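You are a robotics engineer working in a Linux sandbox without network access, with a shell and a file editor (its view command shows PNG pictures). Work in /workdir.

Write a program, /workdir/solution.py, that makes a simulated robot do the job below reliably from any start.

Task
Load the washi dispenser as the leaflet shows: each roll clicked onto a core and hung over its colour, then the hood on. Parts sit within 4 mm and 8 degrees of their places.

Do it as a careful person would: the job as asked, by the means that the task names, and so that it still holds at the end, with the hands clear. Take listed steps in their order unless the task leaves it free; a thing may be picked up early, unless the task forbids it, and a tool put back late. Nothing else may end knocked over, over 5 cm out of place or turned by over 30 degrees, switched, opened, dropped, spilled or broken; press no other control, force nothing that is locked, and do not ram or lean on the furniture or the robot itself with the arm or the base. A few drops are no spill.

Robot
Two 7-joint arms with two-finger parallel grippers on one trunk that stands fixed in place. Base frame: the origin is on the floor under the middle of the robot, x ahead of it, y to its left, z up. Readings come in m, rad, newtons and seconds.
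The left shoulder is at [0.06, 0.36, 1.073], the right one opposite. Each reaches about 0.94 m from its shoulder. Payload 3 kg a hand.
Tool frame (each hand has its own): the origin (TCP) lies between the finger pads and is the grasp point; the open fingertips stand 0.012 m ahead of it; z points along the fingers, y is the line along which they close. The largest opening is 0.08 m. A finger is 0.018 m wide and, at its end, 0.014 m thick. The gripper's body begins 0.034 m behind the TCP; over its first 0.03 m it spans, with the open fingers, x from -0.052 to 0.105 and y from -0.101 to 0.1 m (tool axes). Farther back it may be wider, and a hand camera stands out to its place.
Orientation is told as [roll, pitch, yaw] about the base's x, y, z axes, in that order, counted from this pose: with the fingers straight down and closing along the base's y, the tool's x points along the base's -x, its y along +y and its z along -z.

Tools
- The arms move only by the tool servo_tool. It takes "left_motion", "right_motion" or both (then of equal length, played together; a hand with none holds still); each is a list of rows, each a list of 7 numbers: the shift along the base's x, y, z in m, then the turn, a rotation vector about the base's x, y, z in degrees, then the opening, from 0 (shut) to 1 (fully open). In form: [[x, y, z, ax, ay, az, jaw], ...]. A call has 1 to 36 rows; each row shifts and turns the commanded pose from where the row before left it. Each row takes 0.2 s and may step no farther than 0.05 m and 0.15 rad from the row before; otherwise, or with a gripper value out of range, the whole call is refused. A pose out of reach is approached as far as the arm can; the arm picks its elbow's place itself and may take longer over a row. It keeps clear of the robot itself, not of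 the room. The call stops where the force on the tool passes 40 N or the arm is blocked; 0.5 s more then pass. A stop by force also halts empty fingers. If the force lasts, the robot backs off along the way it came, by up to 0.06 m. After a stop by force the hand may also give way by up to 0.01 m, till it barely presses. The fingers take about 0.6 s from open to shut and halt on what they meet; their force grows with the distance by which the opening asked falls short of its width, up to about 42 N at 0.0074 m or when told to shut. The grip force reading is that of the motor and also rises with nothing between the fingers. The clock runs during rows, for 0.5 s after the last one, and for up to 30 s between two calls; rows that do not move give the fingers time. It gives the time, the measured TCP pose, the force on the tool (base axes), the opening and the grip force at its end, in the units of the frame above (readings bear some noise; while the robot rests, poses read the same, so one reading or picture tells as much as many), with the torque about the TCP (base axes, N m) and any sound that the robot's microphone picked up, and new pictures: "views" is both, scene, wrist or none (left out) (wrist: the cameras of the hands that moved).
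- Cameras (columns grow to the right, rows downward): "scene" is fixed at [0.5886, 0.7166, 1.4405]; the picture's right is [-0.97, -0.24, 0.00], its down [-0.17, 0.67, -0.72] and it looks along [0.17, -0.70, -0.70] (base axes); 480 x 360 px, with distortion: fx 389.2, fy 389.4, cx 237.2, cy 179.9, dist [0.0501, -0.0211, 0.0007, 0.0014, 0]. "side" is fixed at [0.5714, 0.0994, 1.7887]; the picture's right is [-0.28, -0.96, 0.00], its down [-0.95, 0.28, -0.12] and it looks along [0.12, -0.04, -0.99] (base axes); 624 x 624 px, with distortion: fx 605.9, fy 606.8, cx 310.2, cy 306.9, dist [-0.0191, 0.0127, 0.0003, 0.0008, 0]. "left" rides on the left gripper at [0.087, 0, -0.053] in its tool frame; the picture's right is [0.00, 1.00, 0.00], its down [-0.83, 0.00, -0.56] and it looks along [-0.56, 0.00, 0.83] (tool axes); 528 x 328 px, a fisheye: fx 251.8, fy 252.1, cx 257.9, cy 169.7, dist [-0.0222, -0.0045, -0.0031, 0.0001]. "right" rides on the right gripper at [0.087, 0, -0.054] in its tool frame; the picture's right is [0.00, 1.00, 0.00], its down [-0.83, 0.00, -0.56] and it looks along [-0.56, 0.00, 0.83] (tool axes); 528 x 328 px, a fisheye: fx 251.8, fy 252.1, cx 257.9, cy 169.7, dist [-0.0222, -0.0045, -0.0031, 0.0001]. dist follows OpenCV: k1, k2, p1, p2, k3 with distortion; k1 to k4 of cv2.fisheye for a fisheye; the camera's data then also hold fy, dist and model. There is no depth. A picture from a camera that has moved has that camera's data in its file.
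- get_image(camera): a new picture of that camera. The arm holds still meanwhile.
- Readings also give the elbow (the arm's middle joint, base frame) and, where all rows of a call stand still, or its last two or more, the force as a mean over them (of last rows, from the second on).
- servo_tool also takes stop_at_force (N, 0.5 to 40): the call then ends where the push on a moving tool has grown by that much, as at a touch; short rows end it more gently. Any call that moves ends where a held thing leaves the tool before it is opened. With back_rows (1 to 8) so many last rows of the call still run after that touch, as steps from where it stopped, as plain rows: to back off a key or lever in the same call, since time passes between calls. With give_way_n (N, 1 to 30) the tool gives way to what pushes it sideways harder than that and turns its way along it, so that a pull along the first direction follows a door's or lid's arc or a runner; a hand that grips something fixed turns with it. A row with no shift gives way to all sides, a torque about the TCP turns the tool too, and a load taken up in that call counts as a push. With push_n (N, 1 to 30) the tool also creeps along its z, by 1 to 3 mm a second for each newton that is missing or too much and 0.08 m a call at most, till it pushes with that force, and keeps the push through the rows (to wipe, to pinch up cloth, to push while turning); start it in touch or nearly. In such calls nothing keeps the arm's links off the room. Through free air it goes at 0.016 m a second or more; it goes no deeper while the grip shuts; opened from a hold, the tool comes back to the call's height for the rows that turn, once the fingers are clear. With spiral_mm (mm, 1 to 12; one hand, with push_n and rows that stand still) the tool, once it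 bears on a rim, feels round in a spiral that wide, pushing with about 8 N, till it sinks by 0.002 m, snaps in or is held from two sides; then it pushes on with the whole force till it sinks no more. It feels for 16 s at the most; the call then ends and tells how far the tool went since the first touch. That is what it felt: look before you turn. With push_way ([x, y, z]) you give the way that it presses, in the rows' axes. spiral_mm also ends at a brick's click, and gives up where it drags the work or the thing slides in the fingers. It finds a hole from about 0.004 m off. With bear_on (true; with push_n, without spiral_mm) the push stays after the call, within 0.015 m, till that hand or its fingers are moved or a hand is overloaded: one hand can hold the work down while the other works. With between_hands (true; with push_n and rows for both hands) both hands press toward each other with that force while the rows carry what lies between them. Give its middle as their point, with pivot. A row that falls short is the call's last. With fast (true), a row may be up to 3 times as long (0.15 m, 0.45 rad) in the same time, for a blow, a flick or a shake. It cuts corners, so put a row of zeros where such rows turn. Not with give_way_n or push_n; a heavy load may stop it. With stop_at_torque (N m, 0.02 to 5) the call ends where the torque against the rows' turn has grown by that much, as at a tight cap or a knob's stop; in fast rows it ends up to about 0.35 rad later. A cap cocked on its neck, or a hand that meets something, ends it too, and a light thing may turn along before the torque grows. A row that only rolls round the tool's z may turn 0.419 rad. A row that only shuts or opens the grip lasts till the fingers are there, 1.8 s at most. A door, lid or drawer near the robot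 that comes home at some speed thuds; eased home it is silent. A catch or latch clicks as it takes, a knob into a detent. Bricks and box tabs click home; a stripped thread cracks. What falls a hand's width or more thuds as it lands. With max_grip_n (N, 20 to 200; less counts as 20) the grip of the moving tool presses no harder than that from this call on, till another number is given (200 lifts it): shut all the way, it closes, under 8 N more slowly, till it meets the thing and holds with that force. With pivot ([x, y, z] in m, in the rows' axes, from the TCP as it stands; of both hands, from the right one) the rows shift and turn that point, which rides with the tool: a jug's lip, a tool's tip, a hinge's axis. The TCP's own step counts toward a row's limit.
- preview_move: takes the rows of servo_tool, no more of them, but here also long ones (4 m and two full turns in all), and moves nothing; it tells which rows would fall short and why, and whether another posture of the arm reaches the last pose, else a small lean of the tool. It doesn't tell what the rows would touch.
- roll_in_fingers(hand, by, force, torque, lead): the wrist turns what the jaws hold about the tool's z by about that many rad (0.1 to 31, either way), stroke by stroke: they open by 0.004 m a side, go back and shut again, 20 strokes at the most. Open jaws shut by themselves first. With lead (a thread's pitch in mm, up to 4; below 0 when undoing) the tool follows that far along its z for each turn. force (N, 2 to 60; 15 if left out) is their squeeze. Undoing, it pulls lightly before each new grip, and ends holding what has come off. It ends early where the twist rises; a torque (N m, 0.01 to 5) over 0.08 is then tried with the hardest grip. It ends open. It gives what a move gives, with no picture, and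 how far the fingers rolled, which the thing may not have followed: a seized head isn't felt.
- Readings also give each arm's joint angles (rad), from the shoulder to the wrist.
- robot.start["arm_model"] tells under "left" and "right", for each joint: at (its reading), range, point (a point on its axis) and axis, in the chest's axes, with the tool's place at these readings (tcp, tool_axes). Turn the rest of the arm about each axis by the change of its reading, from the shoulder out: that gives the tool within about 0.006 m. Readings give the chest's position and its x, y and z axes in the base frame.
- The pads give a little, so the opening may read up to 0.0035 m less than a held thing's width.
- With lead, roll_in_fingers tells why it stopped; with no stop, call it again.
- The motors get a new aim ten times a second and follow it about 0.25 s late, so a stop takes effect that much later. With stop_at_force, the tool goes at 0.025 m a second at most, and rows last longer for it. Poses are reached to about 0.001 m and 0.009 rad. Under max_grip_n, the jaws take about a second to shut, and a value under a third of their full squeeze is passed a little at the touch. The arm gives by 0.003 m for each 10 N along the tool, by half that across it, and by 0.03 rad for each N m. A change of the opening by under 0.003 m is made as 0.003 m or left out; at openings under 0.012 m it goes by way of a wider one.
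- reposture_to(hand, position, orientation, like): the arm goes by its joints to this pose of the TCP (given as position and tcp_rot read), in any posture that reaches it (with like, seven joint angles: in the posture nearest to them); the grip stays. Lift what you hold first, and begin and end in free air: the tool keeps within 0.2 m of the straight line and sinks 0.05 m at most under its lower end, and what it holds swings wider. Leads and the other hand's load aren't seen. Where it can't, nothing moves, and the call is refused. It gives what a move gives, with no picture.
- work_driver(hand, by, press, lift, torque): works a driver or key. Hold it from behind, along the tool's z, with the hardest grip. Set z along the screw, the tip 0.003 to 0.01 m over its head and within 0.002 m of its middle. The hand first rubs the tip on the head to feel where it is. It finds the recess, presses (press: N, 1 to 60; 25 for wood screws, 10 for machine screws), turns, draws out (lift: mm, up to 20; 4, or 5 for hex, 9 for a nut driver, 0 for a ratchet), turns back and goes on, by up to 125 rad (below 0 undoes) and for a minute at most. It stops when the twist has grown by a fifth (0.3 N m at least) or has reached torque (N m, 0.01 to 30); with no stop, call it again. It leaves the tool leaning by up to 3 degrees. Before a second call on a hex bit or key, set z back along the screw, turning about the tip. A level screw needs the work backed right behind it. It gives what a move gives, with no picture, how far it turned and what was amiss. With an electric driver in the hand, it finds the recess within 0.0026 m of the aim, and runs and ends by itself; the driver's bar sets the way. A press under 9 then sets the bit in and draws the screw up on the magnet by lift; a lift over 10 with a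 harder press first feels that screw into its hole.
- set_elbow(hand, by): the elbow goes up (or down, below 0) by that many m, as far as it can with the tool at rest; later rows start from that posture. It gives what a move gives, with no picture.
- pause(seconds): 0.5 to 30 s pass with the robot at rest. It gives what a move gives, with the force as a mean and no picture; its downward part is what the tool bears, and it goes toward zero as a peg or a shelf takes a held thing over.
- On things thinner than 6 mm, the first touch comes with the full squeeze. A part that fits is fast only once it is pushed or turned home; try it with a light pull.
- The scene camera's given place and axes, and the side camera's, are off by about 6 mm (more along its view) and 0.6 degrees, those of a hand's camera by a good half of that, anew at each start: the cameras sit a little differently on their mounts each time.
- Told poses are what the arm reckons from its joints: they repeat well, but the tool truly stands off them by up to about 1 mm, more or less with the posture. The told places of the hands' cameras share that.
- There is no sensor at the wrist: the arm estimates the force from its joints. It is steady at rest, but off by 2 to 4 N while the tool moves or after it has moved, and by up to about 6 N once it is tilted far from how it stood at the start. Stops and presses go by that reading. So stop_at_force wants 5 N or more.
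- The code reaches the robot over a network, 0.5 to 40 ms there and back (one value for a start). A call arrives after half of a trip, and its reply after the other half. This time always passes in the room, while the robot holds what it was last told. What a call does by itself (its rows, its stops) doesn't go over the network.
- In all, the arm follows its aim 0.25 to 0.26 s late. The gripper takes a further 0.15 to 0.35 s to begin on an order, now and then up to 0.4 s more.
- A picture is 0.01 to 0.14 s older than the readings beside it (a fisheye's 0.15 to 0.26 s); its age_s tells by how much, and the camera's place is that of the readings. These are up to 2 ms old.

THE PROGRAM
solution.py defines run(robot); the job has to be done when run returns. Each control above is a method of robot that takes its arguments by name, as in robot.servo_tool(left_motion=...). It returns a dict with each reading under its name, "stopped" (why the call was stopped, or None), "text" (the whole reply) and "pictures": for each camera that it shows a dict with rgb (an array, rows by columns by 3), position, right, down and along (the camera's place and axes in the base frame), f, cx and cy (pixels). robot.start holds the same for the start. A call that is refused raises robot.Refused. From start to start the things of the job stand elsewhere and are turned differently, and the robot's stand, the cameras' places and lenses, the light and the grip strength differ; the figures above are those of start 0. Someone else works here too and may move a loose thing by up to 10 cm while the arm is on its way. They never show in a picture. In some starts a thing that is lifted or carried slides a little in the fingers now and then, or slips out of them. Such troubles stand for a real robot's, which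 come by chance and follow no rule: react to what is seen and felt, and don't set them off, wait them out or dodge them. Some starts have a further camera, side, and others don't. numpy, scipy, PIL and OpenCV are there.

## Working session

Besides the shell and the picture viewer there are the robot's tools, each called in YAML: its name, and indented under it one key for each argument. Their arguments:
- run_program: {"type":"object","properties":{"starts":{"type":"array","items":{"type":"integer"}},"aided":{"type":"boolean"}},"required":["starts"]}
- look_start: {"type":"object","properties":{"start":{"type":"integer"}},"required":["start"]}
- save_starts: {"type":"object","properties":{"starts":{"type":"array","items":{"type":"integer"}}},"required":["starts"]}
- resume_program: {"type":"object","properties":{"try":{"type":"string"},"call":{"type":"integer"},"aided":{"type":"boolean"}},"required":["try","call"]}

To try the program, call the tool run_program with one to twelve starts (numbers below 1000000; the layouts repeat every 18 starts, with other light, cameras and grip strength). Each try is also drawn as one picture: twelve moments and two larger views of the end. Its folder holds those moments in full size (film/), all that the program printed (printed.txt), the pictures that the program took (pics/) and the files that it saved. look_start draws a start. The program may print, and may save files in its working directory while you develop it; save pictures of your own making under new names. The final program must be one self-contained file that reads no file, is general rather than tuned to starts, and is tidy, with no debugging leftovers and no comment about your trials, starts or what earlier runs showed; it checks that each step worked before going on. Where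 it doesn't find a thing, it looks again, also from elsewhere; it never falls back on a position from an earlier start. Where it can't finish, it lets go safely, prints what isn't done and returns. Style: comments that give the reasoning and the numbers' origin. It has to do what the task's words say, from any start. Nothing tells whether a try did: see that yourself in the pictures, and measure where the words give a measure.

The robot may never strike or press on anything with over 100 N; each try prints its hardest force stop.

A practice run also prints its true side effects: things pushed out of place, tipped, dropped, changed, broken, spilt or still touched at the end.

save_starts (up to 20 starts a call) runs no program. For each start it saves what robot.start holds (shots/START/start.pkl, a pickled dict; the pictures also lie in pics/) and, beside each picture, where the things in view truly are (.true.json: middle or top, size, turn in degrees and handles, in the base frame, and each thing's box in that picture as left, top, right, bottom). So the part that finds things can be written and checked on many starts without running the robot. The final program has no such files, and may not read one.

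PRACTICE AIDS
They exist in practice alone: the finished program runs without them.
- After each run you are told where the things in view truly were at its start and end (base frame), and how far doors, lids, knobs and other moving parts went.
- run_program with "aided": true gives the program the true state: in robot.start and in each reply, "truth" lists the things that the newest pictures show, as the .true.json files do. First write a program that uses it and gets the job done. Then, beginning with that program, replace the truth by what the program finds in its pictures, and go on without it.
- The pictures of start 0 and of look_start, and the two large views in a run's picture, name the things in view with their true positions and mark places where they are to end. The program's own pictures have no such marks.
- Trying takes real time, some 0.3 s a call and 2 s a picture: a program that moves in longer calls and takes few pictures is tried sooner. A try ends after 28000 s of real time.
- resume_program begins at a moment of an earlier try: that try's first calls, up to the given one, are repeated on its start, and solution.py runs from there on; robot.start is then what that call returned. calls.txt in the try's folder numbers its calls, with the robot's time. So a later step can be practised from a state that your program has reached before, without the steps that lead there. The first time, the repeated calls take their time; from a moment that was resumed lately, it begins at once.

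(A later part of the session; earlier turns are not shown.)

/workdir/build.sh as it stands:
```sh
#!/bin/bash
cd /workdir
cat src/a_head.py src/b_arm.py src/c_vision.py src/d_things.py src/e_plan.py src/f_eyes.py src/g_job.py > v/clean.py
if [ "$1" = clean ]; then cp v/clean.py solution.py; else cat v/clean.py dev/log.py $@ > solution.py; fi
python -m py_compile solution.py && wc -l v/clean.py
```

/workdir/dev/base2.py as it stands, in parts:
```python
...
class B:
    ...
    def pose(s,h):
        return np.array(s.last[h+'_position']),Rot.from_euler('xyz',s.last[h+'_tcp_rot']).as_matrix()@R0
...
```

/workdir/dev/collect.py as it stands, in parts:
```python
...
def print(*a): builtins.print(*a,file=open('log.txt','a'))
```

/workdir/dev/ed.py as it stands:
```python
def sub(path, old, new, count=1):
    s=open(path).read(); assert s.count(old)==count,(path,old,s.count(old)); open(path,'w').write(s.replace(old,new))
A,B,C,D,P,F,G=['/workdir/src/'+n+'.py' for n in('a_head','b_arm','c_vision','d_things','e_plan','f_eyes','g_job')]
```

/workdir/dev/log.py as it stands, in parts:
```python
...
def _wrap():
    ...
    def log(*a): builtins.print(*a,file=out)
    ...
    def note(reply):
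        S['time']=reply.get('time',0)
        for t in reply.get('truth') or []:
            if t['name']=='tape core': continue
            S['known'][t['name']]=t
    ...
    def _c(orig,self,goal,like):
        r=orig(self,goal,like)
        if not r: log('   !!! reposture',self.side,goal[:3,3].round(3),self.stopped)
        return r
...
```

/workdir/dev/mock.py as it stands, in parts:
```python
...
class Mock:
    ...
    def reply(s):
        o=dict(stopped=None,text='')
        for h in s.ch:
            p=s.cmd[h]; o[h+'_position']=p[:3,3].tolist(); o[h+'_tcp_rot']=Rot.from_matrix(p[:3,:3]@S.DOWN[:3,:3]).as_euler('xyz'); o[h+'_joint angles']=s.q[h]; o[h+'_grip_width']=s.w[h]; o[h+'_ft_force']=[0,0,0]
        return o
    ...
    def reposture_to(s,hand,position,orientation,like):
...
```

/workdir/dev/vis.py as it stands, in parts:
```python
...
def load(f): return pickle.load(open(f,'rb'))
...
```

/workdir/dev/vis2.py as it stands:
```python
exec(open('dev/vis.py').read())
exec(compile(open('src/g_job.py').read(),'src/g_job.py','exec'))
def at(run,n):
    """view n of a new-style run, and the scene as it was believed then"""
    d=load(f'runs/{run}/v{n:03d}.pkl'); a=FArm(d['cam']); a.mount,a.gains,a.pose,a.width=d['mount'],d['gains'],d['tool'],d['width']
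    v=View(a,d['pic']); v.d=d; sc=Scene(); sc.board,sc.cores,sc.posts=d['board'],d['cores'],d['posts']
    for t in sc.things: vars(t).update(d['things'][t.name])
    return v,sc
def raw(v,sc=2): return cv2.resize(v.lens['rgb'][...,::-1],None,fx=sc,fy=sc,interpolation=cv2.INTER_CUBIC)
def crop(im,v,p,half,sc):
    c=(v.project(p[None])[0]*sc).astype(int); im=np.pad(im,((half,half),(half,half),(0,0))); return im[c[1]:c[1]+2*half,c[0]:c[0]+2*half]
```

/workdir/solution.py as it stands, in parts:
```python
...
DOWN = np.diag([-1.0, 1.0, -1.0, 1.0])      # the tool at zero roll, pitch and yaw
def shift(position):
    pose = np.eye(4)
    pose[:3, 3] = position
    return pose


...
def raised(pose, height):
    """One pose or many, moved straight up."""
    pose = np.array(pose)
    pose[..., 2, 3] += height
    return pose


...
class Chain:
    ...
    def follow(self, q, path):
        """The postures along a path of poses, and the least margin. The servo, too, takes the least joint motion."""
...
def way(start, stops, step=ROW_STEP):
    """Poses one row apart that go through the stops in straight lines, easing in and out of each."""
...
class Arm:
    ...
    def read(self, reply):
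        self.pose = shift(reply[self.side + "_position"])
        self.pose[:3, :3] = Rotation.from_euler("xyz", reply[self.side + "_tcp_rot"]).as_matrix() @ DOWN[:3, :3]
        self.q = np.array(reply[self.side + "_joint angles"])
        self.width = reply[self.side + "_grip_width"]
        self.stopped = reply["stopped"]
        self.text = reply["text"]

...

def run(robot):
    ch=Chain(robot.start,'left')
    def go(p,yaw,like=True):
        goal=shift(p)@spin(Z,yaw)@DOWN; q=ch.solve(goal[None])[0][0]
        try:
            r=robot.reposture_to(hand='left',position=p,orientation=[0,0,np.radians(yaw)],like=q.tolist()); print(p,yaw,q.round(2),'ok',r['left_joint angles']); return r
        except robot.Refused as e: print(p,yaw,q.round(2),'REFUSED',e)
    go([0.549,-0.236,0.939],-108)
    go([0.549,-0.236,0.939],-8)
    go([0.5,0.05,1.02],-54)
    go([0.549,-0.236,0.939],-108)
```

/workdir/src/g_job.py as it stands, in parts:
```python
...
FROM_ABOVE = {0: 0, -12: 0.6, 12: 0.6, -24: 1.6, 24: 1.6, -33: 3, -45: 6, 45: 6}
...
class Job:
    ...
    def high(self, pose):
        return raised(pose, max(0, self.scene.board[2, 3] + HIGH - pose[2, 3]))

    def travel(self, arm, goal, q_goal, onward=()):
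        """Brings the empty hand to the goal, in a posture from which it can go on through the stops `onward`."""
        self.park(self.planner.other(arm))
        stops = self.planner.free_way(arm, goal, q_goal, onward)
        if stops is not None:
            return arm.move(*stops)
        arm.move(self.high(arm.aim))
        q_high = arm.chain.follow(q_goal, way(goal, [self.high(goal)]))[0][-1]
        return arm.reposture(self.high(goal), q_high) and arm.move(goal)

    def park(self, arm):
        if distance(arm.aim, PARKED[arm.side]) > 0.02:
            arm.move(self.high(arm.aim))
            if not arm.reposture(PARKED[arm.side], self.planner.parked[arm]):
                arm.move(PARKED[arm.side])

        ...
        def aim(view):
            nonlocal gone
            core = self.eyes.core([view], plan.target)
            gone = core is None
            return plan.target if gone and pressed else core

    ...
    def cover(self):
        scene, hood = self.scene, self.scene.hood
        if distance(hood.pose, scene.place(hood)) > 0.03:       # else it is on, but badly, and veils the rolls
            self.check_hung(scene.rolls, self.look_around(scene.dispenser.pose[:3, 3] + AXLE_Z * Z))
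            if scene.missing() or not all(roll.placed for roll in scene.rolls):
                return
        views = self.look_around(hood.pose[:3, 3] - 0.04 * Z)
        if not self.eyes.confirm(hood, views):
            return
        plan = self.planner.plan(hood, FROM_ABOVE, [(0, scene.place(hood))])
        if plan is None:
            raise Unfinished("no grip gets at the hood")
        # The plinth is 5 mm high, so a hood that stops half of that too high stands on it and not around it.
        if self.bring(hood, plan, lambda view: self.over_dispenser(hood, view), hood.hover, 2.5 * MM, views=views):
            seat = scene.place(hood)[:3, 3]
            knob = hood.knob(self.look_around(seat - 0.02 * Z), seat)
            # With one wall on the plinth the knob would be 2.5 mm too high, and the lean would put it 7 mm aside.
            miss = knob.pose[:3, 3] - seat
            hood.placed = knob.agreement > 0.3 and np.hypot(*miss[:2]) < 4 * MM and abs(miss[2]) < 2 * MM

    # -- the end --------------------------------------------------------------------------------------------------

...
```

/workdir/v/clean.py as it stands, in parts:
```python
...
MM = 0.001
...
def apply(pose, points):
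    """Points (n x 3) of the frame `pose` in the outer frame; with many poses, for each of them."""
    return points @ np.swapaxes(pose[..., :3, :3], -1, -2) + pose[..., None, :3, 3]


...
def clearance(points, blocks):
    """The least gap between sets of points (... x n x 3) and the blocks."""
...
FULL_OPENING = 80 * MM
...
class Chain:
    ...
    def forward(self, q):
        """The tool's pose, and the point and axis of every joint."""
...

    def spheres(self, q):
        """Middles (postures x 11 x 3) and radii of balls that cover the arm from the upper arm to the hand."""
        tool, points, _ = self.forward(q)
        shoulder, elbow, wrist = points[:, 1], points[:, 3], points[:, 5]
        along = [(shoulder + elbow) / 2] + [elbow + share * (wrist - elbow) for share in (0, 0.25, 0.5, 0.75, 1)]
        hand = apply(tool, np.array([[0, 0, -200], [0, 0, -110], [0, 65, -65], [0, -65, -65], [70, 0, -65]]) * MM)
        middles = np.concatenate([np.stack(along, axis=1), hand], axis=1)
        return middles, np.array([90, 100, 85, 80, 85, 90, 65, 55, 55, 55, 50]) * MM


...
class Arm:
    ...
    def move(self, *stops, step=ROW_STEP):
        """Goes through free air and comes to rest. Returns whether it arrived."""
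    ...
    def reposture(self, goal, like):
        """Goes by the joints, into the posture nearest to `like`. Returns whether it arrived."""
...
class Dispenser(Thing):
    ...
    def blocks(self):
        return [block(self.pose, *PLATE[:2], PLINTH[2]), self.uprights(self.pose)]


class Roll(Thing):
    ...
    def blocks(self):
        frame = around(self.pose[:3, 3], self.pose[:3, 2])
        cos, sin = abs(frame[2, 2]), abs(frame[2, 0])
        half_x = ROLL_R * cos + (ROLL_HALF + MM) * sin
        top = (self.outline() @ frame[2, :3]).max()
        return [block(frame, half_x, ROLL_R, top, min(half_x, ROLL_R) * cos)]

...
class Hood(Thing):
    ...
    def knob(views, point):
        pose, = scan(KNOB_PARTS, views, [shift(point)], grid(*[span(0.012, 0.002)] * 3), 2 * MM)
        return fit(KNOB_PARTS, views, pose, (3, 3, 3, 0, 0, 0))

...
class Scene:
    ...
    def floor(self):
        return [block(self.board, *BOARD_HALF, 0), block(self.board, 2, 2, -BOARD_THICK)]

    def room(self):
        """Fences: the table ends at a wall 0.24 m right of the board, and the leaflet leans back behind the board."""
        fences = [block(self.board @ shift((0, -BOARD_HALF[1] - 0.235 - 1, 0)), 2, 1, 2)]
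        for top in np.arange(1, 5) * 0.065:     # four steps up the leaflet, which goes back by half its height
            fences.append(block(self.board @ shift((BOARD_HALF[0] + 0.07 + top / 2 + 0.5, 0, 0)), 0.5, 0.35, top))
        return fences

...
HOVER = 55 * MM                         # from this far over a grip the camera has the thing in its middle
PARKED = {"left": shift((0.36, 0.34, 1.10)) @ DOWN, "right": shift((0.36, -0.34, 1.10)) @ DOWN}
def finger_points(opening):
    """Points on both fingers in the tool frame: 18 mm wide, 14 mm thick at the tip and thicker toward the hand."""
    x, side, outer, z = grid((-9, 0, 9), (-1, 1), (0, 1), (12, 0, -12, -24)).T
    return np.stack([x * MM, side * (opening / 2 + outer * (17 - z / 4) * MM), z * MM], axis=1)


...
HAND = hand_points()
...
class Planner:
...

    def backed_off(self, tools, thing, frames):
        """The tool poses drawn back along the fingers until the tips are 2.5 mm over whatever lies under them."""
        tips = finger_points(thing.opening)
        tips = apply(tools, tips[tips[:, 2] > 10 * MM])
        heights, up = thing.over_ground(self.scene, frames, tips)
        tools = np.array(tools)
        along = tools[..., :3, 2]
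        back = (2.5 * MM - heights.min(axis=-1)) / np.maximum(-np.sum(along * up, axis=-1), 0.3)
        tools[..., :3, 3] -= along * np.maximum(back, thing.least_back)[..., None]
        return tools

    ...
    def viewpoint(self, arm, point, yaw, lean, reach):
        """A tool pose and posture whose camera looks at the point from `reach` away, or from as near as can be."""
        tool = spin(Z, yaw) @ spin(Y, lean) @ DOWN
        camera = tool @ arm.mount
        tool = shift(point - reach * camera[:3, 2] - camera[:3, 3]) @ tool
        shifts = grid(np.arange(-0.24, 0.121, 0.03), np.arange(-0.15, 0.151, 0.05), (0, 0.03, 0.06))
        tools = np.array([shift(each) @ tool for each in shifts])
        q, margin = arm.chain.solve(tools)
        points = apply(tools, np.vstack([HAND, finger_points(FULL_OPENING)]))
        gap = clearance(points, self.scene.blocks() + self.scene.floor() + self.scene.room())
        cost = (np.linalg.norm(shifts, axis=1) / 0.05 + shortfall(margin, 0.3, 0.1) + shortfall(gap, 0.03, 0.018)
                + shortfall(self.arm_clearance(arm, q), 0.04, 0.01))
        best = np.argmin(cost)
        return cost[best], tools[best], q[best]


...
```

```bash
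cd /workdir && export OMP_NUM_THREADS=1 OPENBLAS_NUM_THREADS=1 && cat >> dev/vis2.py <<'E'
def planner_for(start,sc):
    st=load(f'shots/{start}/start.pkl'); st.setdefault('stopped',None); st.setdefault('text','')
    class R: pass
    R.start=st; job=Job(R); job.scene=sc; job.planner.scene=sc; job.eyes.scene=sc; return job
E
cat > v/t3.py <<'E'
exec(open('dev/vis2.py').read())
v,sc=at('010_start2',21); job=planner_for(2,sc); roll=sc.rolls[1]
plan=job.planner.plan(roll,FROM_ABOVE,[(0,shift((0.68,0.241,0.79)))]); arm=plan.arm
hover=raised(plan.take,HOVER); q=arm.chain.follow(plan.q, way(plan.take, [hover]))[0][-1]
qh=arm.chain.follow(q, way(hover, [job.high(hover)]))[0][-1]
print(plan.q.round(2),q.round(2),qh.round(3).tolist(),job.high(hover)[:3,3].tolist(),Rotation.from_matrix(hover[:3, :3] @ DOWN[:3, :3]).as_euler("xyz").tolist())
open('solution.py','w').write(f'''
def run(robot):
    for like in ({qh.tolist()},None):
        try: print(robot.reposture_to(hand="left",position={job.high(hover)[:3,3].tolist()},orientation={Rotation.from_matrix(hover[:3, :3] @ DOWN[:3, :3]).as_euler("xyz").tolist()},**(dict(like=like) if like else dict()))["left_joint angles"])
        except robot.Refused as e: print(e)
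''')
E
python v/t3.py
```

```text
[ 0.89  1.2   0.02  0.94 -0.1   1.06 -0.94] [ 0.89  1.09  0.02  1.   -0.1   1.11 -0.94] [0.887, 0.931, 0.025, 0.968, -0.092, 1.293, -0.956] [0.5487424602678581, -0.23578035719410717, 0.9390232991142038] [-0.003283466722176609, 0.08459188810887008, -1.8855236643234843]
```

resume_program:
  try: "010_start2"
  call: 81

```text
start 2: the program ran to its end; ended at 152 s after 2 calls; force stops 0; side effects: none; picture: runs/013_start2/film.png
truly, at the start (base frame, m): tape core middle [0.59, 0.24, 0.79], turned 90.0 degrees; tape core middle [0.59, 0.318, 0.79], turned 90.0 degrees; tape core middle [0.59, 0.396, 0.79], turned 90.0 degrees; tape core middle [0.68, 0.24, 0.79], turned 90.0 degrees; tape core middle [0.68, 0.318, 0.79], turned 90.0 degrees; tape core middle [0.68, 0.396, 0.79], turned 90.0 degrees; dust hood middle [0.818, -0.132, 0.786], turned 84.0 degrees; red washi roll middle [0.77, 0.096, 0.756], turned 63.0 degrees; orange washi roll middle [0.549, -0.235, 0.756], turned 71.0 degrees; yellow washi roll middle [0.659, -0.177, 0.756], turned 22.0 degrees; green washi roll middle [0.68, -0.246, 0.756], turned 90.0 degrees; blue washi roll middle [0.56, 0.098, 0.756], turned -29.0 degrees; purple washi roll middle [0.602, -0.383, 0.747], turned 82.0 degrees; washi dispenser middle [0.64, 0.075, 0.772], turned -90.0 degrees; loading board middle [0.64, 0.075, 0.76], turned -90.0 degrees
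truly, at the end (base frame, m): tape core middle [0.64, 0.153, 0.786], turned 0.0 degrees; tape core middle [0.59, 0.318, 0.79], turned 90.0 degrees; tape core middle [0.59, 0.396, 0.79], turned 90.0 degrees; tape core middle [0.68, 0.24, 0.79], turned 90.0 degrees; tape core middle [0.68, 0.318, 0.79], turned 90.0 degrees; tape core middle [0.68, 0.396, 0.79], turned 90.0 degrees; dust hood middle [0.818, -0.132, 0.786], turned 84.0 degrees; red washi roll middle [0.64, 0.153, 0.786], turned 0.0 degrees; orange washi roll middle [0.549, -0.235, 0.756], turned 71.0 degrees; yellow washi roll middle [0.659, -0.177, 0.756], turned 22.0 degrees; green washi roll middle [0.68, -0.246, 0.756], turned 90.0 degrees; blue washi roll middle [0.56, 0.098, 0.756], turned -29.0 degrees; purple washi roll middle [0.602, -0.383, 0.747], turned 82.0 degrees; washi dispenser middle [0.64, 0.075, 0.772], turned -90.0 degrees; loading board middle [0.64, 0.075, 0.76], turned -90.0 degrees
it found no way there; nothing moved
[0.754, 0.953, 0.274, 0.956, -0.304, 1.316, -0.878]
```

```bash
cd /workdir && python - <<'E'
exec(open('dev/ed.py').read())
sub(G,'''        q_high = arm.chain.follow(q_goal, way(goal, [self.high(goal)]))[0][-1]
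        return arm.reposture(self.high(goal), q_high) and arm.move(goal)
''','''        return self.swing(arm, self.high(goal), arm.chain.moved(q_goal, self.high(goal))) and arm.move(goal)

    def swing(self, arm, goal, q_goal, splits=2):
        """Goes by the joints, which takes the tool on a curve. Where that swings out too far, it goes in halves."""
        postures = np.linspace(arm.q, q_goal, 15)
        tools = arm.chain.forward(postures)[0]
        if (not splits or self.planner.hand_clearance(tools, arm.opening).min() > 15 * MM) and arm.reposture(goal, q_goal):
            return True
        middle = shift((arm.aim[:3, 3] + goal[:3, 3]) / 2 - tools[7, :3, 3]) @ tools[7]
        return (splits > 0 and self.swing(arm, middle, arm.chain.moved(postures[7], middle), splits - 1)
                and self.swing(arm, goal, q_goal, splits - 1))
''')
sub(G,"if not arm.reposture(PARKED[arm.side], self.planner.parked[arm]):","if not self.swing(arm, PARKED[arm.side], self.planner.parked[arm]):")
sub(G,"arm.chain.follow(plan.q, way(plan.take, [hover]))[0][-1]","arm.chain.moved(plan.q, hover)")
sub(B,'''    def spheres(self, q):
''','''    def moved(self, q, goal):
        """The posture that q becomes when the tool goes straight to the goal."""
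        return self.follow(q, way(self.forward(q[None])[0][0], [goal]))[0][-1]

    def spheres(self, q):
''')
sub(P,'''    def backed_off(self''','''    def hand_clearance(self, tools, opening):
        points = apply(tools, np.vstack([HAND, finger_points(opening)]))
        return clearance(points, self.scene.blocks() + self.scene.floor() + self.scene.room())

    def backed_off(self''')
sub(P,'''        points = apply(tools, np.vstack([HAND, finger_points(FULL_OPENING)]))
        gap = clearance(points, self.scene.blocks() + self.scene.floor() + self.scene.room())
''','''        gap = self.hand_clearance(tools, FULL_OPENING)
''')
sub(G,'''            # With one wall on the plinth the knob would be 2.5 mm too high, and the lean would put it 7 mm aside.
            miss = knob.pose[:3, 3] - seat
            hood.placed = knob.agreement > 0.3 and np.hypot(*miss[:2]) < 4 * MM and abs(miss[2]) < 2 * MM
''','''            # With one wall on the plinth the knob would be 2.5 mm too high, and the lean would put it 7 mm aside.
            # Too low it cannot be, though glare on its top may make it look so.
            miss = knob.pose[:3, 3] - seat
            hood.placed = knob.agreement > 0.3 and np.hypot(*miss[:2]) < 4 * MM and miss[2] < 2 * MM
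''')
s=open('dev/log.py').read()
s=s.replace("S['time']=reply.get('time',0)","S['time']=reply.get('time',S['time'])").replace("log('   !!! reposture'","log('   !! reposture'")
open('dev/log.py','w').write(s)
E
./build.sh; cat > sum.sh <<'E'
#!/bin/bash
# summary of the runs with that number
for d in $(ls -dv /workdir/runs/$1_*); do echo "== $(basename $d) $(tail -1 $d/log.txt | cut -c1-100) | replans $(grep -c 'pick failed' $d/log.txt) refusals $(grep -c '!! reposture' $d/log.txt) | $(grep knob $d/log.txt | tr -s ' \n' ' ')"; grep -n -E '!!!|left the tool' $d/log.txt | cut -c1-${2:-170} | head -${3:-12}; done
E
chmod +x sum.sh
```

```text
1592 v/clean.py
```

run_program:
  starts: [0,1,3,4,5,6]
  aided: true

```text
start 0: the program ran to its end; ended at 768 s after 422 calls; force stops 0; side effects: none; picture: runs/014_start0/film.png
truly, at the start (base frame, m): tape core middle [0.69, 0.24, 0.79], turned 90.0 degrees; tape core middle [0.69, 0.318, 0.79], turned 90.0 degrees; tape core middle [0.69, 0.396, 0.79], turned 90.0 degrees; tape core middle [0.78, 0.24, 0.79], turned 90.0 degrees; tape core middle [0.78, 0.318, 0.79], turned 90.0 degrees; tape core middle [0.78, 0.396, 0.79], turned 90.0 degrees; dust hood middle [0.878, 0.101, 0.788], turned 58.0 degrees; red washi roll middle [0.855, -0.088, 0.756], turned 124.0 degrees; orange washi roll middle [0.674, -0.352, 0.747], turned -109.0 degrees; yellow washi roll middle [0.776, -0.146, 0.756], turned -117.0 degrees; green washi roll middle [0.78, -0.246, 0.756], turned 90.0 degrees; blue washi roll middle [0.598, -0.209, 0.756], turned -77.0 degrees; purple washi roll middle [0.64, -0.013, 0.756], turned 176.0 degrees; washi dispenser middle [0.74, 0.075, 0.772], turned -90.0 degrees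; loading board middle [0.74, 0.075, 0.76], turned -90.0 degrees
truly, at the end (base frame, m): tape core middle [0.74, 0.152, 0.786], turned 1.0 degrees; tape core middle [0.74, 0.091, 0.786], turned 0.0 degrees; tape core middle [0.74, -0.003, 0.786], turned 180.0 degrees; tape core middle [0.74, 0.122, 0.786], turned 0.0 degrees; tape core middle [0.74, 0.059, 0.786], turned 0.0 degrees; tape core middle [0.74, 0.029, 0.786], turned 180.0 degrees; dust hood middle [0.739, 0.075, 0.795], turned 90.0 degrees; red washi roll middle [0.74, 0.152, 0.786], turned 1.0 degrees; orange washi roll middle [0.74, 0.122, 0.786], turned 0.0 degrees; yellow washi roll middle [0.74, 0.091, 0.786], turned 180.0 degrees; green washi roll middle [0.74, 0.059, 0.786], turned -180.0 degrees; blue washi roll middle [0.74, 0.029, 0.786], turned 0.0 degrees; purple washi roll middle [0.74, -0.003, 0.786], turned 180.0 degrees

start 1: the program ran to its end; ended at 597 s after 335 calls; force stops 0; side effects: none; picture: runs/014_start1/film.png
truly, at the start (base frame, m): tape core middle [0.54, 0.19, 0.79], turned 90.0 degrees; tape core middle [0.54, 0.268, 0.79], turned 90.0 degrees; tape core middle [0.54, 0.346, 0.79], turned 90.0 degrees; tape core middle [0.63, 0.19, 0.79], turned 90.0 degrees; tape core middle [0.63, 0.268, 0.79], turned 90.0 degrees; tape core middle [0.63, 0.346, 0.79], turned 90.0 degrees; dust hood middle [0.772, 0.067, 0.786], turned 75.0 degrees; red washi roll middle [0.681, -0.231, 0.756], turned -135.0 degrees; orange washi roll middle [0.512, -0.235, 0.756], turned 10.0 degrees; yellow washi roll middle [0.475, -0.405, 0.747], turned 27.0 degrees; green washi roll middle [0.63, -0.296, 0.756], turned 90.0 degrees; blue washi roll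 middle [0.445, -0.067, 0.756], turned -129.0 degrees; purple washi roll middle [0.444, -0.215, 0.756], turned -25.0 degrees; washi dispenser middle [0.59, 0.025, 0.772], turned -90.0 degrees; loading board middle [0.59, 0.025, 0.76], turned -90.0 degrees
truly, at the end (base frame, m): tape core middle [0.59, 0.103, 0.786], turned 0.0 degrees; tape core middle [0.59, 0.071, 0.786], turned 0.0 degrees; tape core middle [0.59, -0.022, 0.786], turned 0.0 degrees; tape core middle [0.59, 0.04, 0.786], turned 0.0 degrees; tape core middle [0.59, 0.009, 0.786], turned 0.0 degrees; tape core middle [0.59, -0.053, 0.786], turned -180.0 degrees; dust hood middle [0.589, 0.025, 0.795], turned 90.0 degrees; red washi roll middle [0.59, 0.103, 0.786], turned -180.0 degrees; orange washi roll middle [0.59, 0.071, 0.786], turned 0.0 degrees; yellow washi roll middle [0.59, 0.04, 0.786], turned 0.0 degrees; green washi roll middle [0.59, 0.009, 0.786], turned 0.0 degrees; blue washi roll middle [0.59, -0.022, 0.786], turned -180.0 degrees; purple washi roll middle [0.59, -0.053, 0.786], turned 0.0 degrees

start 3: the program ran to its end; ended at 615 s after 341 calls; force stops 0; side effects: none; picture: runs/014_start3/film.png
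truly, at the start (base frame, m): tape core middle [0.54, 0.14, 0.79], turned 90.0 degrees; tape core middle [0.54, 0.218, 0.79], turned 90.0 degrees; tape core middle [0.54, 0.296, 0.79], turned 90.0 degrees; tape core middle [0.63, 0.14, 0.79], turned 90.0 degrees; tape core middle [0.63, 0.218, 0.79], turned 90.0 degrees; tape core middle [0.63, 0.296, 0.79], turned 90.0 degrees; dust hood middle [0.464, 0.053, 0.788], turned -92.0 degrees; red washi roll middle [0.468, -0.204, 0.756], turned -81.0 degrees; orange washi roll middle [0.695, -0.168, 0.756], turned 65.0 degrees; yellow washi roll middle [0.52, -0.271, 0.756], turned -73.0 degrees; green washi roll middle [0.63, -0.346, 0.756], turned 90.0 degrees; blue washi roll middle [0.696, -0.243, 0.756], turned -23.0 degrees; purple washi roll middle [0.61, -0.483, 0.747], turned 175.0 degrees; washi dispenser middle [0.59, -0.025, 0.772], turned -90.0 degrees; loading board middle [0.59, -0.025, 0.76], turned -90.0 degrees
truly, at the end (base frame, m): tape core middle [0.59, -0.01, 0.786], turned -180.0 degrees; tape core middle [0.59, -0.041, 0.786], turned 0.0 degrees; tape core middle [0.59, -0.07, 0.786], turned 0.0 degrees; tape core middle [0.59, 0.052, 0.786], turned 180.0 degrees; tape core middle [0.59, 0.022, 0.786], turned 0.0 degrees; tape core middle [0.59, -0.102, 0.786], turned 0.0 degrees; dust hood middle [0.59, -0.025, 0.795], turned -90.0 degrees; red washi roll middle [0.59, 0.052, 0.786], turned 0.0 degrees; orange washi roll middle [0.59, 0.022, 0.786], turned 0.0 degrees; yellow washi roll middle [0.59, -0.01, 0.786], turned 0.0 degrees; green washi roll middle [0.59, -0.041, 0.786], turned 0.0 degrees; blue washi roll middle [0.59, -0.07, 0.786], turned -180.0 degrees; purple washi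 roll middle [0.59, -0.102, 0.786], turned -180.0 degrees

start 4: the program ran to its end; ended at 2659 s after 1441 calls; force stops 4, the hardest at 40 N; side effects: none; picture: runs/014_start4/film.png
truly, at the start (base frame, m): tape core middle [0.69, 0.24, 0.79], turned 90.0 degrees; tape core middle [0.69, 0.318, 0.79], turned 90.0 degrees; tape core middle [0.69, 0.396, 0.79], turned 90.0 degrees; tape core middle [0.78, 0.24, 0.79], turned 90.0 degrees; tape core middle [0.78, 0.318, 0.79], turned 90.0 degrees; tape core middle [0.78, 0.396, 0.79], turned 90.0 degrees; dust hood middle [0.874, 0.074, 0.788], turned 99.0 degrees; red washi roll middle [0.672, -0.181, 0.756], turned -26.0 degrees; orange washi roll middle [0.626, -0.096, 0.756], turned 109.0 degrees; yellow washi roll middle [0.623, -0.354, 0.747], turned 58.0 degrees; green washi roll middle [0.78, -0.246, 0.756], turned 90.0 degrees; blue washi roll middle [0.828, -0.365, 0.747], turned 65.0 degrees; purple washi roll middle [0.882, -0.246, 0.756], turned -139.0 degrees; washi dispenser middle [0.74, 0.075, 0.772], turned -90.0 degrees; loading board middle [0.74, 0.075, 0.76], turned -90.0 degrees
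truly, at the end (base frame, m): tape core middle [0.74, 0.152, 0.786], turned 0.0 degrees; tape core middle [0.74, 0.091, 0.786], turned 0.0 degrees; tape core middle [0.74, 0.028, 0.786], turned -180.0 degrees; tape core middle [0.739, 0.121, 0.786], turned 0.0 degrees; tape core middle [0.739, 0.059, 0.786], turned 0.0 degrees; tape core middle [0.694, 0.356, 0.763], turned 83.0 degrees; dust hood middle [0.874, 0.074, 0.788], turned 99.0 degrees; red washi roll middle [0.74, 0.152, 0.786], turned -180.0 degrees; orange washi roll middle [0.739, 0.121, 0.786], turned -180.0 degrees; yellow washi roll middle [0.74, 0.091, 0.786], turned 0.0 degrees; green washi roll middle [0.739, 0.059, 0.786], turned 0.0 degrees; blue washi roll middle [0.74, 0.028, 0.786], turned 0.0 degrees; purple washi roll middle [0.619, 0.052, 0.756], turned -177.0 degrees
Not finished: there is no core for the purple roll. Not in place: purple roll, hood.

start 5: the program ran to its end; ended at 620 s after 351 calls; force stops 1, the hardest at 40 N; side effects: none; picture: runs/014_start5/film.png
truly, at the start (base frame, m): tape core middle [0.39, 0.14, 0.79], turned 90.0 degrees; tape core middle [0.39, 0.218, 0.79], turned 90.0 degrees; tape core middle [0.39, 0.296, 0.79], turned 90.0 degrees; tape core middle [0.48, 0.14, 0.79], turned 90.0 degrees; tape core middle [0.48, 0.218, 0.79], turned 90.0 degrees; tape core middle [0.48, 0.296, 0.79], turned 90.0 degrees; dust hood middle [0.55, -0.025, 0.788], turned -90.0 degrees; red washi roll middle [0.629, -0.137, 0.747], turned 22.0 degrees; orange washi roll middle [0.322, -0.006, 0.756], turned -174.0 degrees; yellow washi roll middle [0.351, -0.092, 0.756], turned 40.0 degrees; green washi roll middle [0.48, -0.346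, 0.756], turned 90.0 degrees; blue washi roll middle [0.345, -0.165, 0.756], turned 0.0 degrees; purple washi roll middle [0.35, 0.074, 0.756], turned -53.0 degrees; washi dispenser middle [0.44, -0.025, 0.772], turned -90.0 degrees; loading board middle [0.44, -0.025, 0.76], turned -90.0 degrees; dispenser leaflet middle [0.822, -0.019, 0.873], turned -96.0 degrees
truly, at the end (base frame, m): tape core middle [0.439, 0.022, 0.786], turned 1.0 degrees; tape core middle [0.439, -0.039, 0.786], turned 1.0 degrees; tape core middle [0.439, -0.07, 0.786], turned 0.0 degrees; tape core middle [0.438, 0.053, 0.786], turned -180.0 degrees; tape core middle [0.439, -0.008, 0.786], turned -180.0 degrees; tape core middle [0.439, -0.1, 0.786], turned 0.0 degrees; dust hood middle [0.439, -0.023, 0.795], turned -89.0 degrees; red washi roll middle [0.438, 0.053, 0.786], turned -180.0 degrees; orange washi roll middle [0.439, 0.022, 0.786], turned 1.0 degrees; yellow washi roll middle [0.439, -0.008, 0.786], turned -180.0 degrees; green washi roll middle [0.439, -0.039, 0.786], turned 1.0 degrees; blue washi roll middle [0.439, -0.07, 0.786], turned 0.0 degrees; purple washi roll middle [0.439, -0.1, 0.786], turned -180.0 degrees

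start 6: the program ran to its end; ended at 619 s after 350 calls; force stops 0; side effects: none; picture: runs/014_start6/film.png
truly, at the start (base frame, m): tape core middle [0.59, 0.14, 0.79], turned 90.0 degrees; tape core middle [0.59, 0.218, 0.79], turned 90.0 degrees; tape core middle [0.59, 0.296, 0.79], turned 90.0 degrees; tape core middle [0.68, 0.14, 0.79], turned 90.0 degrees; tape core middle [0.68, 0.218, 0.79], turned 90.0 degrees; tape core middle [0.68, 0.296, 0.79], turned 90.0 degrees; dust hood middle [0.756, 0.265, 0.788], turned 89.0 degrees; red washi roll middle [0.523, -0.197, 0.756], turned 17.0 degrees; orange washi roll middle [0.729, -0.13, 0.756], turned -27.0 degrees; yellow washi roll middle [0.816, -0.43, 0.747], turned -89.0 degrees; green washi roll middle [0.68, -0.346, 0.756], turned 90.0 degrees; blue washi roll middle [0.772, -0.344, 0.756], turned 173.0 degrees; purple washi roll middle [0.791, -0.208, 0.756], turned 124.0 degrees; washi dispenser middle [0.64, -0.025, 0.772], turned -90.0 degrees; loading board middle [0.64, -0.025, 0.76], turned -90.0 degrees
truly, at the end (base frame, m): tape core middle [0.64, 0.053, 0.786], turned 0.0 degrees; tape core middle [0.64, 0.021, 0.786], turned 0.0 degrees; tape core middle [0.64, -0.041, 0.786], turned 0.0 degrees; tape core middle [0.64, -0.009, 0.786], turned 0.0 degrees; tape core middle [0.64, -0.072, 0.786], turned 0.0 degrees; tape core middle [0.64, -0.103, 0.786], turned 0.0 degrees; dust hood middle [0.64, -0.026, 0.795], turned 90.0 degrees; red washi roll middle [0.64, 0.053, 0.786], turned 0.0 degrees; orange washi roll middle [0.64, 0.021, 0.786], turned -180.0 degrees; yellow washi roll middle [0.64, -0.009, 0.786], turned -180.0 degrees; green washi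 roll middle [0.64, -0.041, 0.786], turned 0.0 degrees; blue washi roll middle [0.64, -0.072, 0.786], turned -180.0 degrees; purple washi roll middle [0.64, -0.103, 0.786], turned -180.0 degrees
```

```bash
cd /workdir && ./sum.sh 014
```

```text
== 014_start0 DONE t=764 cpu 66 views 87 | replans 2 refusals 0 |  knob [ 1.2 -0.8 -2.2] ag 0.60 
69:      play right 16 aim [ 0.6594 -0.1459  0.8114] err [  5.1 -71.4   0.2] F [-0.3, -0.5, 0.1] w 0.0182 ['stopped in row 10 (right hand): the held thing left the tool; 
70:    !!! missing after bring orange roll
134:      play left 29 aim [0.6886 0.3188 0.8443] err [  -8.3 -375.9    0.6] F [0.0, 0.9, 0.7] w 0.0 ['stopped in row 10 (left hand): the held thing left the tool; the co
135:    !!! missing after bring yellow roll
137:    search yellow roll 0.2s (0.6799 -0.0869 0.7593 t4) ag 0.78 sight 1.00 err [-2.1  1.1  3.3] tilt 0 !!! ([0.682, -0.088, 0.756], 0)
178:    confirm green roll !!! LOST ag 0.05 sight 1.00 (0.7797 -0.2454 0.7575 t7) ([0.837, -0.203, 0.756], 0)
180:    !!! missing after bring green roll
182:    search green roll 0.2s (0.8344 -0.2022 0.7595 t7) ag 0.84 sight 1.00 err [-2.6  0.8  3.5] tilt 0 !!! ([0.837, -0.203, 0.756], 0)
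200:      play left 29 aim [0.7788 0.3187 0.8444] err [ -83.8 -356.4   -0.5] F [-0.4, 0.8, 1.3] w 0.0 ['stopped in row 11 (left hand): the held thing left the tool; the c
201:    !!! missing after bring green roll
203:    search green roll 0.2s (0.6871 -0.0735 0.7613 t11) ag 0.86 sight 1.00 err [-1.9  0.5  5.3] tilt 0 !!! ([0.689, -0.074, 0.756], 0)
286:    lower 2.5 !!!
== 014_start1 DONE t=594 cpu 28 views 66 | replans 3 refusals 3 |  knob [ 0.3 0. -1.2] ag 0.81 
152:    lower 2.7 !!!
== 014_start3 DONE t=611 cpu 34 views 72 | replans 5 refusals 0 |  knob [ 1. -0.4 -2.2] ag 0.69 
27:    confirm red roll !!! LOST ag 0.04 sight 1.00 (0.4673 -0.2041 0.7574 t1) ([0.49, -0.129, 0.757], 0)
29:    !!! missing after bring red roll
31:    search red roll 0.2s (0.4917 -0.1193 0.7591 t6) ag 0.90 sight 1.00 err [-1.3 -0.3  3.1] tilt 0 !!! ([0.493, -0.119, 0.756], 0)
114:    lower 3.0 !!!
== 014_start4  | replans 11 refusals 0 | 
117:    lower 7.2 !!!
163:    confirm green roll !!! LOST ag 0.06 sight 1.00 (0.6584 -0.1454 0.7568 t0) ([0.723, -0.14, 0.757], 0)
165:    !!! missing after bring green roll
211:      play right 19 aim [ 0.6584 -0.1457  0.8109] err [-0.2  0.4 -0.2] F [-0.6, -0.6, -1.3] w 0.0125 ['stopped in row 18 (right hand): the held thing left the tool; t
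212:    !!! missing after bring blue roll
223:      play left 36 aim [0.7795 0.3969 0.845 ] err [ -8.6 -38.4  -0.2] F [0.5, -1.6, -0.5] w 0.0186 ['stopped in row 30 (left hand): the held thing left the tool; the 
224:    !!! missing after bring blue roll
239:    lower 13.9 !!!
242:    core !!! none ag 0.10 sight 0.67
244:    lower 16.5 !!!
248:    core !!! none ag 0.37 sight 1.00
249:    core !!! none ag 0.42 sight 1.00
== 014_start5 DONE t=617 cpu 38 views 71 | replans 4 refusals 2 |  knob [ 0.3 0.1 -1.1] ag 0.79 
98:    confirm yellow roll !!! LOST ag 0.00 sight 1.00 (0.3508 -0.0920 0.7569 t0) ([0.356, -0.013, 0.756], 0)
100:    !!! missing after bring yellow roll
== 014_start6 DONE t=615 cpu 39 views 71 | replans 2 refusals 0 |  knob [ 0.6 -0.5 -2.2] ag 0.67 
182:    lower 13.5 !!!
187:    lower 13.3 !!!
192:    lower 15.7 !!!
```

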